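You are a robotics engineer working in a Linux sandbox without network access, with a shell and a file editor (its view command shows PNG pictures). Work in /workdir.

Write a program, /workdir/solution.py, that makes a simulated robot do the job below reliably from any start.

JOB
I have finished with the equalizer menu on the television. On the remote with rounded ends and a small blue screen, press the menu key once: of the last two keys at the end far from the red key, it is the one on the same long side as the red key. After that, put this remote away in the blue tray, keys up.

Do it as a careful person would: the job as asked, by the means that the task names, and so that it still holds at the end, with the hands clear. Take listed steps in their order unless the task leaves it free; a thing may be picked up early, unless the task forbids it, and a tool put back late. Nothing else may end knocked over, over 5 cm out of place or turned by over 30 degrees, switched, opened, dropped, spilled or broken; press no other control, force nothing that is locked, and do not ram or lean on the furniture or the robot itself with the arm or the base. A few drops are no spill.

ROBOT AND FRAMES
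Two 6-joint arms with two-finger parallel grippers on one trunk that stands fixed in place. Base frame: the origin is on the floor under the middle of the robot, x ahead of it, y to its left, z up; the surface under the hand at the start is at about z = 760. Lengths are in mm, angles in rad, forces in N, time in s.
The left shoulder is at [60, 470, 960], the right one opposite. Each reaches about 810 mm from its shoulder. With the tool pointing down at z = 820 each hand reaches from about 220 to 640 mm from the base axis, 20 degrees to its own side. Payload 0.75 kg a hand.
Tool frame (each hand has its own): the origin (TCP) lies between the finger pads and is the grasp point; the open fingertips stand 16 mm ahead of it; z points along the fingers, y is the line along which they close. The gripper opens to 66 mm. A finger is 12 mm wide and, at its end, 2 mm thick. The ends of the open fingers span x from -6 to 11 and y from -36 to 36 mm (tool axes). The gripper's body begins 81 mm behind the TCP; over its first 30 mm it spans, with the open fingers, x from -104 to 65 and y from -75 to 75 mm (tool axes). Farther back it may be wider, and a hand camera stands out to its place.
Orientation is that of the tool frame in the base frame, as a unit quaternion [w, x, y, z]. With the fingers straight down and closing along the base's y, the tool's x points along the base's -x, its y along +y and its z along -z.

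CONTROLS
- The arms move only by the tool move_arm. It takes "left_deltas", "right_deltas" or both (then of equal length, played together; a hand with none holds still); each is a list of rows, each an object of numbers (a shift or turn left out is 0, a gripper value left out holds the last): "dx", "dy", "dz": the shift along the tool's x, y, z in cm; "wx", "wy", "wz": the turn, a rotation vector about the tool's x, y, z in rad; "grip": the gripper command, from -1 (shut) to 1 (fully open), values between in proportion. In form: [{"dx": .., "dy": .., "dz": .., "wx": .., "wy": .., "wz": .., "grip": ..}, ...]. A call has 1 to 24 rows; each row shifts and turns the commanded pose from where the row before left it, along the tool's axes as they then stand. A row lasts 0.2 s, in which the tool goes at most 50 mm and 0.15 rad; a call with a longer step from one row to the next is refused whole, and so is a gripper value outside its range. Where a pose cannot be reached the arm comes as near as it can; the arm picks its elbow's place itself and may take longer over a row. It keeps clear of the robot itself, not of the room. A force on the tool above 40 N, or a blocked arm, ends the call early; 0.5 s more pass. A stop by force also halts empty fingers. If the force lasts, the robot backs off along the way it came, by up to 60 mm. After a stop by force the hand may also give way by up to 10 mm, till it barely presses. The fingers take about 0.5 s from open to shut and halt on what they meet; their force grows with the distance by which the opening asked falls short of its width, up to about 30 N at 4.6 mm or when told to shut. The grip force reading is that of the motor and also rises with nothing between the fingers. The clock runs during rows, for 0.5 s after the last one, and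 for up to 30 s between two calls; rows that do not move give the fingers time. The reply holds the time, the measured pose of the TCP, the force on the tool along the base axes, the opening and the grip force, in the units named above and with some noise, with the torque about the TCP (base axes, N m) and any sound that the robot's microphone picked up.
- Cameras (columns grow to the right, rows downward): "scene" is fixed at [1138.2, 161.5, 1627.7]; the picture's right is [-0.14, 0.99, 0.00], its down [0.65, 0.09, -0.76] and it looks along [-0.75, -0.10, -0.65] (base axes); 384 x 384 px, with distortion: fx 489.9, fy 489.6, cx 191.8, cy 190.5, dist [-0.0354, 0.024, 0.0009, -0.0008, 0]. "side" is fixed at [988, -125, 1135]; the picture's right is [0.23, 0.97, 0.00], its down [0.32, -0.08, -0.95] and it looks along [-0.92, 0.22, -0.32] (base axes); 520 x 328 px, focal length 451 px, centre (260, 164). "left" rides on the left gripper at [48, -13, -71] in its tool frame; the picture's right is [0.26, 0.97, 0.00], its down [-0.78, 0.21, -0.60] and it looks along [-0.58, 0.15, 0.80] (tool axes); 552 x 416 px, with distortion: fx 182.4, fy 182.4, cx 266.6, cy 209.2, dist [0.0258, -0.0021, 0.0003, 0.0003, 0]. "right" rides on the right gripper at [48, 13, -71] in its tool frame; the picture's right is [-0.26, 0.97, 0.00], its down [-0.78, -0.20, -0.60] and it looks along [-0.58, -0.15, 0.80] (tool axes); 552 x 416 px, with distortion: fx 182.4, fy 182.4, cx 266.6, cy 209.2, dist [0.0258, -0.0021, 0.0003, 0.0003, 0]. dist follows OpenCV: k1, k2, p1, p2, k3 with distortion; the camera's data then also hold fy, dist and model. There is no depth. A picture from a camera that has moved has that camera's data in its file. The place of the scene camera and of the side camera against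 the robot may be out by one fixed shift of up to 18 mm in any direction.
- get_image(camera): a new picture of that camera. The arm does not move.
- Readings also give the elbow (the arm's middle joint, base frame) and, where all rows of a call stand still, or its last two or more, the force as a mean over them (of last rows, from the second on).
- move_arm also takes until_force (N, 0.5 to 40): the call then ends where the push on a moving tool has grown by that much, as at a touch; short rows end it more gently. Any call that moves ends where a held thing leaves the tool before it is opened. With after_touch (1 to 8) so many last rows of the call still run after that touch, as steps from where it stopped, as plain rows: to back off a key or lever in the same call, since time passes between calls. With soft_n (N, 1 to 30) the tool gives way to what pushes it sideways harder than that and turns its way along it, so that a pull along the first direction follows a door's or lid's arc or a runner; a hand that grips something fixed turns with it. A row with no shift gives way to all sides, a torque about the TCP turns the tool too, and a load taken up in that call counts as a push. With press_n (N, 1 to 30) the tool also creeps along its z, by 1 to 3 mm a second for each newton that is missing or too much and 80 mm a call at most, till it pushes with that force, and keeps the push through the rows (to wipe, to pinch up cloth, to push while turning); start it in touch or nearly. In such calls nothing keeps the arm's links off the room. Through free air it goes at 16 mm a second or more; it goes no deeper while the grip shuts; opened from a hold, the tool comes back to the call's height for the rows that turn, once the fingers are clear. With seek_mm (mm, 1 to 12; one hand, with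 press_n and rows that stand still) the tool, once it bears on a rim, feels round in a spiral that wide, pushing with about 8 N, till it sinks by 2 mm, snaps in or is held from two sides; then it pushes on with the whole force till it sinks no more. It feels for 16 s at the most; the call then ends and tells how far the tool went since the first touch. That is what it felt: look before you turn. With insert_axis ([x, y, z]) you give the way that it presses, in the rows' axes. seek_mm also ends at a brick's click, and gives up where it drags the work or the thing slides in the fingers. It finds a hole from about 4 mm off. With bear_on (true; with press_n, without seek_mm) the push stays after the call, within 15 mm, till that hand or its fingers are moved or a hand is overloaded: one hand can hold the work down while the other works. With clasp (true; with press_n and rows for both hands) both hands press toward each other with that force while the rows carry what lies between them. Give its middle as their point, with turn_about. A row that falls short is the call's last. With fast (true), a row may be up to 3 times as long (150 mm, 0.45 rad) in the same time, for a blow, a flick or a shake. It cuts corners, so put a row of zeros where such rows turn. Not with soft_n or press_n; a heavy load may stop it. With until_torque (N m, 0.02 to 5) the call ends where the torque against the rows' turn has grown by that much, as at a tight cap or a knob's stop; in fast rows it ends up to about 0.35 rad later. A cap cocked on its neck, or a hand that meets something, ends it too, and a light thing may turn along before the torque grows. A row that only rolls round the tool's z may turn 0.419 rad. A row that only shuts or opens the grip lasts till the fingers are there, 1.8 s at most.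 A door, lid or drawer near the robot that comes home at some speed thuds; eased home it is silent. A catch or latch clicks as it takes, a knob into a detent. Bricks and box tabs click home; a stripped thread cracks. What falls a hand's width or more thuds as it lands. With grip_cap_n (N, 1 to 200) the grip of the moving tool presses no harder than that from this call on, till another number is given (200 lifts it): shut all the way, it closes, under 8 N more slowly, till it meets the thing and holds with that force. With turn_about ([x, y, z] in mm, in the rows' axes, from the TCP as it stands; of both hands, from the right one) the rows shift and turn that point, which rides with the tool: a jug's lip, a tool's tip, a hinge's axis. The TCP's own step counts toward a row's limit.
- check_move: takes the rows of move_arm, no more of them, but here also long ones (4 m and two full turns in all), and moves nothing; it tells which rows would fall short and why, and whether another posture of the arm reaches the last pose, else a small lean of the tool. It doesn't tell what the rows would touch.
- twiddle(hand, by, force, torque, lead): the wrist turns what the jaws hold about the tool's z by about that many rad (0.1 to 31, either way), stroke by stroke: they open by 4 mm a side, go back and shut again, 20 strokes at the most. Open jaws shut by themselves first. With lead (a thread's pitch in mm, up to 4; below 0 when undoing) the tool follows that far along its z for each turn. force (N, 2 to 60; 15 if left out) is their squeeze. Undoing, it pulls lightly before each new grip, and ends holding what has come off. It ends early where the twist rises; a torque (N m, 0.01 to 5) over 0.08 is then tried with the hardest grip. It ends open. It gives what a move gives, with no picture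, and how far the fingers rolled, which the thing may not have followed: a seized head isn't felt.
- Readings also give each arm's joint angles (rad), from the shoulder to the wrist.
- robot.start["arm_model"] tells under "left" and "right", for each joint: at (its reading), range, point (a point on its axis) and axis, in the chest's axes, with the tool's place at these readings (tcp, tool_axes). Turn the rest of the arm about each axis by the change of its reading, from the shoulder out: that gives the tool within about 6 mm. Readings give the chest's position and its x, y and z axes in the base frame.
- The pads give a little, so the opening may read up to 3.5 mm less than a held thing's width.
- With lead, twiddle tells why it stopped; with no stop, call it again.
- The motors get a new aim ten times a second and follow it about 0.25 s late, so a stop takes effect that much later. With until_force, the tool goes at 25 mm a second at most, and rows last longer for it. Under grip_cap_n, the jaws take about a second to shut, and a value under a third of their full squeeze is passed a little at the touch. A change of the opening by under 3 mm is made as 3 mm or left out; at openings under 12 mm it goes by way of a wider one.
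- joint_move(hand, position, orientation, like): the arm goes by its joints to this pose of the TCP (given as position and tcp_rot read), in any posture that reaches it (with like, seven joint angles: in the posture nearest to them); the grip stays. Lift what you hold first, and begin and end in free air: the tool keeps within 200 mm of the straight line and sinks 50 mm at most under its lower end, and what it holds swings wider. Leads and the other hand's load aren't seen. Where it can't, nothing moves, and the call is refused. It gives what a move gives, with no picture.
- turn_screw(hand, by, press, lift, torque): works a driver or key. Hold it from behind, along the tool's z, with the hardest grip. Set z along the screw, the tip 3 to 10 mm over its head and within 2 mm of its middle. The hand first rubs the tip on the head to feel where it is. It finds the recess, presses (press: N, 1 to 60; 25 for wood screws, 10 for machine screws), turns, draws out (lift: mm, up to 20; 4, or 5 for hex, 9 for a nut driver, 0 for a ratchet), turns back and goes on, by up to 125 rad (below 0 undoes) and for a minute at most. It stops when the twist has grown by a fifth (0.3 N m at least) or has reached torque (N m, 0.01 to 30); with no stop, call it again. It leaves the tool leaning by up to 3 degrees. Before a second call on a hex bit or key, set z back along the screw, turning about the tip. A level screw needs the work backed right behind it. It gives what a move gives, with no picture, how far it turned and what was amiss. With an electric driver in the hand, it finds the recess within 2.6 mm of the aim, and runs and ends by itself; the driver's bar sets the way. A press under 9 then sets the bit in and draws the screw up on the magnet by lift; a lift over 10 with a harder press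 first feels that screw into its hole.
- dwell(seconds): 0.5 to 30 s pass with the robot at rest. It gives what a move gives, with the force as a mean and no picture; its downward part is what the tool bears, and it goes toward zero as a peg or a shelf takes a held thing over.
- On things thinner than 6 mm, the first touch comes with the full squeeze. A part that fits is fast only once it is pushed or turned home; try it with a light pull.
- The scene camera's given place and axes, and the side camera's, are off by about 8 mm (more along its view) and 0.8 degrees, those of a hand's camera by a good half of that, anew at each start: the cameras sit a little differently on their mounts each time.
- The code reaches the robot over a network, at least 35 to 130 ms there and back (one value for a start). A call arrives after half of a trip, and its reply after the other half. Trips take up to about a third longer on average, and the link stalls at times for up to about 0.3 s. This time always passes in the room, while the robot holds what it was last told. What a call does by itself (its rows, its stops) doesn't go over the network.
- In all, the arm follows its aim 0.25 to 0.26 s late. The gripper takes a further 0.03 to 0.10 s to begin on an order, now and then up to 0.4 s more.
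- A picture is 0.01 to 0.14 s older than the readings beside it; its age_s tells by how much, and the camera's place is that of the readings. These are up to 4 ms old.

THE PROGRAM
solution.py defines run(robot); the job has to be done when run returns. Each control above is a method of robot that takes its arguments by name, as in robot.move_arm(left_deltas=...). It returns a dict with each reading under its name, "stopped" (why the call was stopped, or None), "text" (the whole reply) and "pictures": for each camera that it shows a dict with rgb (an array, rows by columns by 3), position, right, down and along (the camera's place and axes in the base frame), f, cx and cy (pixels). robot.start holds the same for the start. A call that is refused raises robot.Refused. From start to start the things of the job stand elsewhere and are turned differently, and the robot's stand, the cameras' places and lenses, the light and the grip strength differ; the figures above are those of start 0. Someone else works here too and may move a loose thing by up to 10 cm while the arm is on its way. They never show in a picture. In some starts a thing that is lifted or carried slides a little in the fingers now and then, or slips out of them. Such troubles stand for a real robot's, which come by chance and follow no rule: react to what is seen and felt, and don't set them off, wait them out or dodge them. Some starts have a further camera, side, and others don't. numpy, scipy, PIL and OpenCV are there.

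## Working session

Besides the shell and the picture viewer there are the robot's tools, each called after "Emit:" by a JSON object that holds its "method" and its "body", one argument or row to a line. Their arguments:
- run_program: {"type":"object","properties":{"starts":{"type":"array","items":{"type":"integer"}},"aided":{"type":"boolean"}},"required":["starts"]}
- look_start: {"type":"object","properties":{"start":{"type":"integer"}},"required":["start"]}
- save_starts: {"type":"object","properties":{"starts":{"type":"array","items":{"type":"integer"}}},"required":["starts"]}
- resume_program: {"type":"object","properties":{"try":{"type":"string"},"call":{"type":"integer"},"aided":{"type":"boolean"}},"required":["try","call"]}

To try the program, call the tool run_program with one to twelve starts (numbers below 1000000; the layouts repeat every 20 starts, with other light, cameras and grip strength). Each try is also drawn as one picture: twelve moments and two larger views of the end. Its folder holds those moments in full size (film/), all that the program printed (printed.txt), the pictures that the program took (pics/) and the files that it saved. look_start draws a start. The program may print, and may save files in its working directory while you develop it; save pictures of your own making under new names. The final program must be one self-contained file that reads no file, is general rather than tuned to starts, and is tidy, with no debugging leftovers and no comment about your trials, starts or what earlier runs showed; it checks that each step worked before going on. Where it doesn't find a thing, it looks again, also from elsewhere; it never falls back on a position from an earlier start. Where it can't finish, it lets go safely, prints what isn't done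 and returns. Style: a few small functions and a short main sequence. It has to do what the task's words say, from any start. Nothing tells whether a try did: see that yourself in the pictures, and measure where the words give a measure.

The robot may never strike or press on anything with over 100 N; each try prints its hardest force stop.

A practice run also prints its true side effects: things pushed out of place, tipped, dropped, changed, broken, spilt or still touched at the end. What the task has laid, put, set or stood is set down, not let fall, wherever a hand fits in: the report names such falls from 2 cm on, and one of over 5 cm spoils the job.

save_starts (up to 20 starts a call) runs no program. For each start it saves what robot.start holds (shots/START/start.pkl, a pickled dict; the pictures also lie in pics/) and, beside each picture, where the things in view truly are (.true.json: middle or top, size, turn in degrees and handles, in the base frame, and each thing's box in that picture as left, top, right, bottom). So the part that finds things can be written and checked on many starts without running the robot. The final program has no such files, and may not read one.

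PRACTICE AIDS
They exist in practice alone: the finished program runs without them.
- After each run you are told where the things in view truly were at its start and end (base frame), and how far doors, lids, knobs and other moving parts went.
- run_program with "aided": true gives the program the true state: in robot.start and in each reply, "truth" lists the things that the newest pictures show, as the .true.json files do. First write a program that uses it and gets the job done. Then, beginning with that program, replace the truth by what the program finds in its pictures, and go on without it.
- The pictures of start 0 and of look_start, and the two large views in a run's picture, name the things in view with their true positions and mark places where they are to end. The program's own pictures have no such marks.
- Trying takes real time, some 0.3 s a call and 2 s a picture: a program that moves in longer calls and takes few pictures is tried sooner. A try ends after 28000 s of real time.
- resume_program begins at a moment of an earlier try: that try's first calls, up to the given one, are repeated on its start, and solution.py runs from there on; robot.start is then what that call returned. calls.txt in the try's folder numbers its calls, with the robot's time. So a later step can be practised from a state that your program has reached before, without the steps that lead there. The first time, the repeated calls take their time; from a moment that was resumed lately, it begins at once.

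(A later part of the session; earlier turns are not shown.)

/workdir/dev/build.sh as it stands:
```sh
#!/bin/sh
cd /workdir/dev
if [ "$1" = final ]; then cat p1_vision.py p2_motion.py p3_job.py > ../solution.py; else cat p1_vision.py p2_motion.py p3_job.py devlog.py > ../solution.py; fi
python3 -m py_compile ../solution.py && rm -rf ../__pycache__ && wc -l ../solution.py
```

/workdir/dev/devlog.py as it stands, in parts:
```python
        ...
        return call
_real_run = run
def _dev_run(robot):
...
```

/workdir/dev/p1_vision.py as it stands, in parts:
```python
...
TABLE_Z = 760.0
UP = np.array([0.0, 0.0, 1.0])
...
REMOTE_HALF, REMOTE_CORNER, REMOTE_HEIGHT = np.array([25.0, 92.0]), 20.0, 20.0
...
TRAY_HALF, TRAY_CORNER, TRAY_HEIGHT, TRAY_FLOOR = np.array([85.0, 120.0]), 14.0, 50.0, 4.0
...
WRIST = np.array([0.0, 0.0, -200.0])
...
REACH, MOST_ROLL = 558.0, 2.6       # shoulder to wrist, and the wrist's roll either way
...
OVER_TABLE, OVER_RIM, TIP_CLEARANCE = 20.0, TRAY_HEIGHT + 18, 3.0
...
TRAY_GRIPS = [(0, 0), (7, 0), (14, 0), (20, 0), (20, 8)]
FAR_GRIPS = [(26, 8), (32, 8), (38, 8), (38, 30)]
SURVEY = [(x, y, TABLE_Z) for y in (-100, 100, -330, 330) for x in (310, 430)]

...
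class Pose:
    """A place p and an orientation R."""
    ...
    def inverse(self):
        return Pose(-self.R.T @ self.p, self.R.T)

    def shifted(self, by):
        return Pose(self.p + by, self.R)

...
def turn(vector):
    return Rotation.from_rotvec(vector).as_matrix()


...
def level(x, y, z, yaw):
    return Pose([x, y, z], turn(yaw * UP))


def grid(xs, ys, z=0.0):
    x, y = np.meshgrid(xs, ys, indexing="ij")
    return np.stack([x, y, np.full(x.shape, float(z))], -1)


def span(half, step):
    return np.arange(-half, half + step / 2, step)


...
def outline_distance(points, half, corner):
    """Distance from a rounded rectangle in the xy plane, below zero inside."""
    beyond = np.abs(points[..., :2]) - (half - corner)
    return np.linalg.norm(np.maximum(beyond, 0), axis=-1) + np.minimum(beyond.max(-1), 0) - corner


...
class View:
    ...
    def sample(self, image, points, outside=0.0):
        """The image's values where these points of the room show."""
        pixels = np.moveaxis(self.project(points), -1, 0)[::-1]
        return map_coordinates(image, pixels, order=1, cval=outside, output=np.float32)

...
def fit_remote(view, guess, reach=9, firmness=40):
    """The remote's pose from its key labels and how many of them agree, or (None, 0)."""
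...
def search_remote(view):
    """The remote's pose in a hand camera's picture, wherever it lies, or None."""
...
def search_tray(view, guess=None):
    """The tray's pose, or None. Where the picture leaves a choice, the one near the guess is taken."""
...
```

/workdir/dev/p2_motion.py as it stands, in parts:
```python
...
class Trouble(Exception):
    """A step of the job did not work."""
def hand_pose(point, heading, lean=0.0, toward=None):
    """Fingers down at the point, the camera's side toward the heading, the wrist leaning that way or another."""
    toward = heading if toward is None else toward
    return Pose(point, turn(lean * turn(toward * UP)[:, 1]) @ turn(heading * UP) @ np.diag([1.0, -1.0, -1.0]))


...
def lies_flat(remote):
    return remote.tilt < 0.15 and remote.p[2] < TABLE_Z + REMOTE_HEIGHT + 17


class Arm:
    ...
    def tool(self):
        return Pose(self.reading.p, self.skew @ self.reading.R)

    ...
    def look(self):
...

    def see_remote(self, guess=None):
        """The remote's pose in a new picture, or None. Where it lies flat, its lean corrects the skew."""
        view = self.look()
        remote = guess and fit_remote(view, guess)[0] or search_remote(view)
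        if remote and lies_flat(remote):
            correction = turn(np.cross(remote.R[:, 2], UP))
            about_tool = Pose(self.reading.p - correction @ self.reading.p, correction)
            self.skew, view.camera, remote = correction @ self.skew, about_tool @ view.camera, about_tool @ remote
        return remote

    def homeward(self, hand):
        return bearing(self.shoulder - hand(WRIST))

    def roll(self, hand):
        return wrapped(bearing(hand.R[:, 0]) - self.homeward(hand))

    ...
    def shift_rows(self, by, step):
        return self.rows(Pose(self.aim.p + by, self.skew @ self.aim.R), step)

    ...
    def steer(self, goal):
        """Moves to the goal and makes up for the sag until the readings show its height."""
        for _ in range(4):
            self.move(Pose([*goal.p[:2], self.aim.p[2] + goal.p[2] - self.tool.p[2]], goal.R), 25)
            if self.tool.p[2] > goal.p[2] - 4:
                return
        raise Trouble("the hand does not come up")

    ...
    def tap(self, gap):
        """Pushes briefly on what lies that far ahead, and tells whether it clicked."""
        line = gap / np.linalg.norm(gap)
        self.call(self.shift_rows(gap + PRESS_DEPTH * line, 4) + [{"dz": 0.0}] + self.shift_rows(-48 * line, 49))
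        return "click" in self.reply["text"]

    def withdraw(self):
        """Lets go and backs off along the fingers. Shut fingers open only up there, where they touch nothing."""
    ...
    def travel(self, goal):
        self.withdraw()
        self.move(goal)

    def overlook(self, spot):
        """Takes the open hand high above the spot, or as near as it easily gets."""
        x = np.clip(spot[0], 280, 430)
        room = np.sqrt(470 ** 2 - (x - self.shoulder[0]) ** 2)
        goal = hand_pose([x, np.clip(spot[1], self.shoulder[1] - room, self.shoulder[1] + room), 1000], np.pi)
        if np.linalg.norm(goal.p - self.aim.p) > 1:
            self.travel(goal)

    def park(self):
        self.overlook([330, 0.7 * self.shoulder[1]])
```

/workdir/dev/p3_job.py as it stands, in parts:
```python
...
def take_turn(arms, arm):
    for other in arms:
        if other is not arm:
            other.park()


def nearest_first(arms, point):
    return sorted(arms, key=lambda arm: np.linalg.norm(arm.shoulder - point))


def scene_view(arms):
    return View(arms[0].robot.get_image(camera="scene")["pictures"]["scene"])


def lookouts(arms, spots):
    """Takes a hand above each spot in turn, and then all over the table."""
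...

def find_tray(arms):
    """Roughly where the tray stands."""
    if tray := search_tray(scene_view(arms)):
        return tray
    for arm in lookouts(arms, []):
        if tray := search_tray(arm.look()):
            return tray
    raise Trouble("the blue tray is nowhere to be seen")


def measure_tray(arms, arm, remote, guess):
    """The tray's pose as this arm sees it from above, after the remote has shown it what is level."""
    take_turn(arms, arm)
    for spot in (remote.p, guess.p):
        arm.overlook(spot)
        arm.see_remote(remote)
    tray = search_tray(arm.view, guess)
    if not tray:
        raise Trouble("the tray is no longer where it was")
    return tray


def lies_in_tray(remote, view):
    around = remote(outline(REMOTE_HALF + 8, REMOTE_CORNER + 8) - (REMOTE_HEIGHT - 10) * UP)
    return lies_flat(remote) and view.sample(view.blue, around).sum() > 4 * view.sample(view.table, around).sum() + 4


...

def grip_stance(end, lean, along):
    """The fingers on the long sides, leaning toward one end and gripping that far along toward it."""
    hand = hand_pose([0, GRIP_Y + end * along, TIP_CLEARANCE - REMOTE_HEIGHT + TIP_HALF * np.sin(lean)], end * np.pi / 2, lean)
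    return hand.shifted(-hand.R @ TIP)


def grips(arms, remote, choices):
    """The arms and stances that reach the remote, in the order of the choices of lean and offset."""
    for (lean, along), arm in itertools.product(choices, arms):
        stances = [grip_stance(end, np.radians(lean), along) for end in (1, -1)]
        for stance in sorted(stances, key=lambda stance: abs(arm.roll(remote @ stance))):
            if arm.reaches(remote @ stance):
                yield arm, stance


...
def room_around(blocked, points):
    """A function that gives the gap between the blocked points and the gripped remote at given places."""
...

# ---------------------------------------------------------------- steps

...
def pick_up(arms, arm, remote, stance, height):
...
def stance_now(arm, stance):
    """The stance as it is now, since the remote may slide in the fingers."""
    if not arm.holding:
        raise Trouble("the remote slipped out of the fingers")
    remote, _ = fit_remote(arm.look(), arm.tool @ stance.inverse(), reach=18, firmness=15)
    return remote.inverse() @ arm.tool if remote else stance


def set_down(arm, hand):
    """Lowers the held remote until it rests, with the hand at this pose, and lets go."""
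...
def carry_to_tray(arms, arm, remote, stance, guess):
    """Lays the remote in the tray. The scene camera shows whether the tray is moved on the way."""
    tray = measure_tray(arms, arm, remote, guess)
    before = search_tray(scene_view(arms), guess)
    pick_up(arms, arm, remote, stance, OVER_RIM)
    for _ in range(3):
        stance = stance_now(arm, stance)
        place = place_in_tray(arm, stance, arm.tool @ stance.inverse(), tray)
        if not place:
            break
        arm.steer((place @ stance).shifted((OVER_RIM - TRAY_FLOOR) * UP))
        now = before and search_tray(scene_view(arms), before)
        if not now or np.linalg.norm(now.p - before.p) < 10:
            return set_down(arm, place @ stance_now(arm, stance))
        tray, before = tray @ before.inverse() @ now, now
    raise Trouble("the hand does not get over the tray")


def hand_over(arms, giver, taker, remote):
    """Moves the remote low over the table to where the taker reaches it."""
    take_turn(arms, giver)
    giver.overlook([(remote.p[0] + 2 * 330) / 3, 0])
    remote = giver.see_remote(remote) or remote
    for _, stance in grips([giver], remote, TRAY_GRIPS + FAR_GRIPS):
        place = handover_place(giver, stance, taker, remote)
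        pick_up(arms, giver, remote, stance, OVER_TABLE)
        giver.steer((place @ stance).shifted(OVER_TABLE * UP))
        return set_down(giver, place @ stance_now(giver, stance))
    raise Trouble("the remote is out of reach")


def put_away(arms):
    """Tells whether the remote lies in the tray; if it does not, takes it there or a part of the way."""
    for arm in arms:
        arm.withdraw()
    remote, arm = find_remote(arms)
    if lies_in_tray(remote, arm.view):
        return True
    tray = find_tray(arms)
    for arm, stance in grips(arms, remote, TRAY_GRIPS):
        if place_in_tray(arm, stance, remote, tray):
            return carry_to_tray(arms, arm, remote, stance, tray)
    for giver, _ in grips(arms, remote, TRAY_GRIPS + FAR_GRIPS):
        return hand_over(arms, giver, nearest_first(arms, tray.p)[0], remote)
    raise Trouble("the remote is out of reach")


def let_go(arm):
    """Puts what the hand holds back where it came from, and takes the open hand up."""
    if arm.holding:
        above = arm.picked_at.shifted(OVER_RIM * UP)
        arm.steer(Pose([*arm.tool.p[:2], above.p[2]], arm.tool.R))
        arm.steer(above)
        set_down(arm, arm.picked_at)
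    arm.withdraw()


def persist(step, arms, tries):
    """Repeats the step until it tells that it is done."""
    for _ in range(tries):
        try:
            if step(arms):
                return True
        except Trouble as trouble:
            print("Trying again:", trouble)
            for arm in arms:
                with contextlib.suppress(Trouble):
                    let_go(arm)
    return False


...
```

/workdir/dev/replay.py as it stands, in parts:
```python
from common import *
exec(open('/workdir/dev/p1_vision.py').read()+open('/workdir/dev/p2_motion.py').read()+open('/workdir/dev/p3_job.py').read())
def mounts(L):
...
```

View /workdir/dev/z.png

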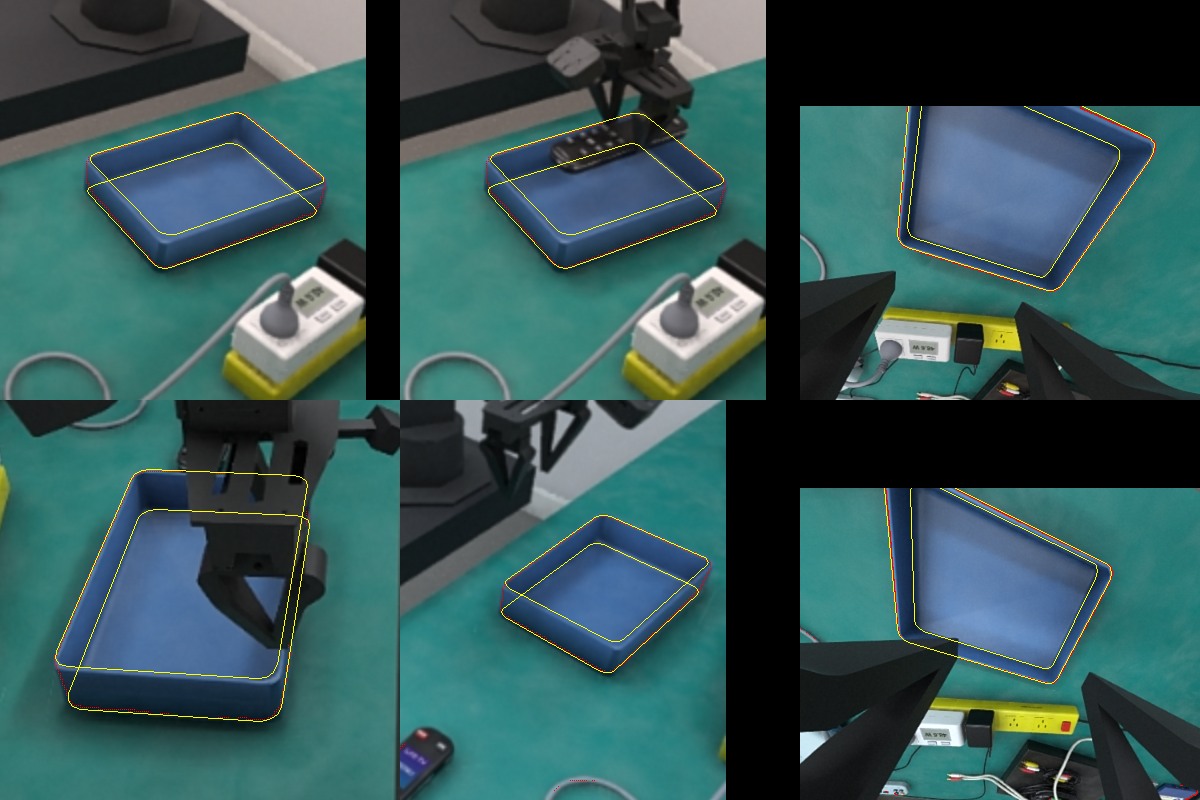

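```bash
cd /workdir/dev; python3 - <<'E'
def sub(f,a,b):
    s=open(f).read(); assert s.count(a)==1,(f,a,s.count(a)); open(f,'w').write(s.replace(a,b))
def cut(f,a,b,new):
    s=open(f).read(); i=s.index(a);j=s.index(b,i); open(f,'w').write(s[:i]+new+s[j:])
P2,P3='p2_motion.py','p3_job.py'
cut(P2,'    def see_remote','    def homeward','''    def level_by(self, thing):
        """Corrects the skew, the newest view and the thing's pose in it, given that the thing stands level."""
        correction = turn(np.cross(thing.R[:, 2], UP))
        about_tool = Pose(self.reading.p - correction @ self.reading.p, correction)
        self.skew, self.view.camera = correction @ self.skew, about_tool @ self.view.camera
        return about_tool @ thing

    def see_remote(self, guess=None):
        """The remote's pose in a new picture, or None."""
        view = self.look()
        remote = guess and fit_remote(view, guess)[0] or search_remote(view)
        return self.level_by(remote) if remote and lies_flat(remote) else remote

    def see_tray(self, guess=None):
        """The tray's pose in a new picture, or None."""
        tray = search_tray(self.look(), guess)
        return tray and self.level_by(tray)

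''')
sub(P2,'self.shift_rows(-48 * line, 49)','self.shift_rows(-90 * line, 46)')
cut(P2,'    def overlook','    def park','''    def overlook(self, spot):
        """Takes the open hand high up to where its camera shows the spot, or as near as it easily gets."""
        x = np.clip(spot[0] - 70, 280, 430)
        room = np.sqrt(470 ** 2 - (x - self.shoulder[0]) ** 2)
        goal = hand_pose([x, np.clip(spot[1], self.shoulder[1] - room, self.shoulder[1] + room), 1010], np.pi)
        if np.linalg.norm(goal.p - self.aim.p) > 1:
            self.travel(goal)

''')
sub(P2,'self.overlook([330, 0.7','self.overlook([400, 0.7')
sub('p1_vision.py','for x in (310, 430)]','for x in (370, 500)]')
sub(P3,'if tray := search_tray(arm.look()):','if tray := arm.see_tray():')
cut(P3,'def measure_tray','def lies_in_tray','''def measure_tray(arms, arm, spot, guess):
    """The tray's pose as this arm sees it when it overlooks the spot."""
    take_turn(arms, arm)
    arm.overlook(spot)
    tray = arm.see_tray(guess)
    if not tray:
        raise Trouble("the tray is no longer where it was")
    return tray


''')
sub(P3,'tray = measure_tray(arms, arm, remote, guess)','tray = measure_tray(arms, arm, guess.p, guess)')
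E
grep -n "def handover_place" p3_job.py
```

```text
117:def handover_place(giver, stance, taker, remote):
```

```bash
cd /workdir/dev; cat > ed.py <<'E'
P1,P2,P3='p1_vision.py','p2_motion.py','p3_job.py'
def sub(f,a,b):
    s=open(f).read(); assert s.count(a)==1,(f,a,s.count(a)); open(f,'w').write(s.replace(a,b))
def cut(f,a,b,new):
    s=open(f).read(); i=s.index(a);j=s.index(b,i); open(f,'w').write(s[:i]+new+s[j:])
E
python3 - <<'E'
from ed import *
cut(P3,'def handover_place','# ---------------------------------------------------------------- steps','''def handover_place(giver, stance, taker, remote, tray):
    """A bare place on the table, in the giver's view and reach, where the taker reaches the remote with ease."""
    points = grid(np.arange(100, 700, 3.0), span(450, 3.0), TABLE_Z)
    others = outline_distance(remote.inverse()(points), REMOTE_HALF, REMOTE_CORNER) > 16
    gap_to_things = room_around((giver.view.sample(giver.view.table, points) < 0.6) & others, points)
    gap_to_tray = room_around(outline_distance(tray.inverse()(points), TRAY_HALF, TRAY_CORNER) < 0, points)
    middles = grid(np.arange(200, 520, 6.0), span(240, 6.0), remote.p[2]).reshape(-1, 3)
    least_gap = min(gap_to_tray(remote.p[None], remote.yaw)[0] - 2, 15)
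    best = (np.inf, None)
    for swing in np.radians(span(90, 7.5)):
        yaw = remote.yaw + swing

        def stretch(arm, stance):
            return np.linalg.norm(middles + turn(yaw * UP) @ stance(WRIST) - arm.shoulder, axis=1)

        far = np.min([stretch(taker, grip_stance(end, *TRAY_GRIPS[-1])) for end in (1, -1)], axis=0) - REACH
        gap = gap_to_things(middles, yaw)
        cost = (np.maximum(far, -40) + 3 * np.maximum(far, -12)
                - 2 * np.minimum(gap, 18) - 2 * np.minimum(gap_to_tray(middles, yaw), 30)
                + 0.05 * np.linalg.norm(middles - remote.p, axis=1) + 10 * abs(swing))
        allowed = (gap > 6) & (stretch(giver, stance) < REACH - 5)
        for share in (0.2, 0.4, 0.6, 0.8, 1.0):
            allowed &= gap_to_tray(remote.p + share * (middles - remote.p), remote.yaw + share * swing) > least_gap
        index = np.where(allowed, cost, np.inf).argmin()
        place = level(*middles[index], yaw)
        if allowed[index] and cost[index] < best[0] and abs(giver.roll(place @ stance)) < MOST_ROLL:
            best = (cost[index], place)
    if best[1] is None:
        raise Trouble("there is no bare place where both arms reach the remote")
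    return best[1]


''')
sub(P3,'''def grip_stance(end, lean, along):
    """The fingers on the long sides, leaning toward one end and gripping that far along toward it."""
''','''def grip_stance(end, degrees, along):
    """The fingers on the long sides, leaning toward one end and gripping that far along toward it."""
    lean = np.radians(degrees)
''')
sub(P3,'''    for (lean, along), arm in itertools.product(choices, arms):
        stances = [grip_stance(end, np.radians(lean), along) for end in (1, -1)]''','''    for choice, arm in itertools.product(choices, arms):
        stances = [grip_stance(end, *choice) for end in (1, -1)]''')
cut(P3,'def hand_over','def put_away','''def hand_over(arms, giver, remote, tray):
    """Moves the remote low over the table to where the arm nearest to the tray reaches it."""
    take_turn(arms, giver)
    giver.overlook([400, 0])
    tray = giver.see_tray(tray) or tray
    remote = fit_remote(giver.view, remote, reach=18)[0] or remote
    for _, stance in grips([giver], remote, TRAY_GRIPS + FAR_GRIPS):
        place = handover_place(giver, stance, nearest_first(arms, tray.p)[0], remote, tray)
        pick_up(arms, giver, remote, stance, OVER_TABLE)
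        giver.steer((place @ stance).shifted(OVER_TABLE * UP))
        return set_down(giver, place @ stance_now(giver, stance))
    raise Trouble("the remote is out of reach")


''')
sub(P3,'return hand_over(arms, giver, nearest_first(arms, tray.p)[0], remote)','return hand_over(arms, giver, remote, tray)')
sub(P3,'''        now = before and search_tray(scene_view(arms), before)
        if not now or np.linalg.norm(now.p - before.p) < 10:
            return set_down(arm, place @ stance_now(arm, stance))
        tray, before = tray @ before.inverse() @ now, now
''','''        now = before and scene_tray(arms, before)
        if not now or np.linalg.norm(now.p - before.p) < 10:
            return set_down(arm, place @ stance_now(arm, stance))
        tray, before = tray @ before.inverse() @ now, now
''')
sub(P3,'before = search_tray(scene_view(arms), guess)','before = scene_tray(arms, guess)')
cut(P3,'def find_tray','    for arm in lookouts(arms, []):','''def scene_tray(arms, guess=None):
    """The tray as the scene camera shows it, slid along the line of sight onto the table, or None."""
    view = scene_view(arms)
    if tray := search_tray(view, guess):
        sight = tray.p - view.camera.p
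        return level(*(view.camera.p + sight * (TABLE_Z - view.camera.p[2]) / sight[2]), tray.yaw)
    return None


def find_tray(arms):
    """Roughly where the tray stands."""
    if tray := scene_tray(arms):
        return tray
''')
cut(P3,'def let_go','def persist','''def let_go(arm):
    """Sets down what the hand holds, where it came from if the way is free, and takes the open hand up."""
    if arm.holding:
        with contextlib.suppress(Trouble):
            above = arm.picked_at.shifted(OVER_RIM * UP)
            arm.steer(Pose([*arm.tool.p[:2], above.p[2]], arm.tool.R))
            arm.steer(above)
        set_down(arm, Pose([*arm.tool.p[:2], arm.picked_at.p[2]], arm.tool.R))
    arm.withdraw()


''')
sub(P3,'''        except Trouble as trouble:''','''        except (Trouble, arms[0].robot.Refused) as trouble:''')
sub('devlog.py','''_real_run = run''','''_real_place = handover_place
def handover_place(*a):
    p = _real_place(*a); print('place', p.p.round(), round(np.degrees(p.yaw)), 'tray', a[4].p.round(), 'from', a[3].p.round()); return p
_real_run = run''')
E
./build.sh
```

```text
905 ../solution.py
```

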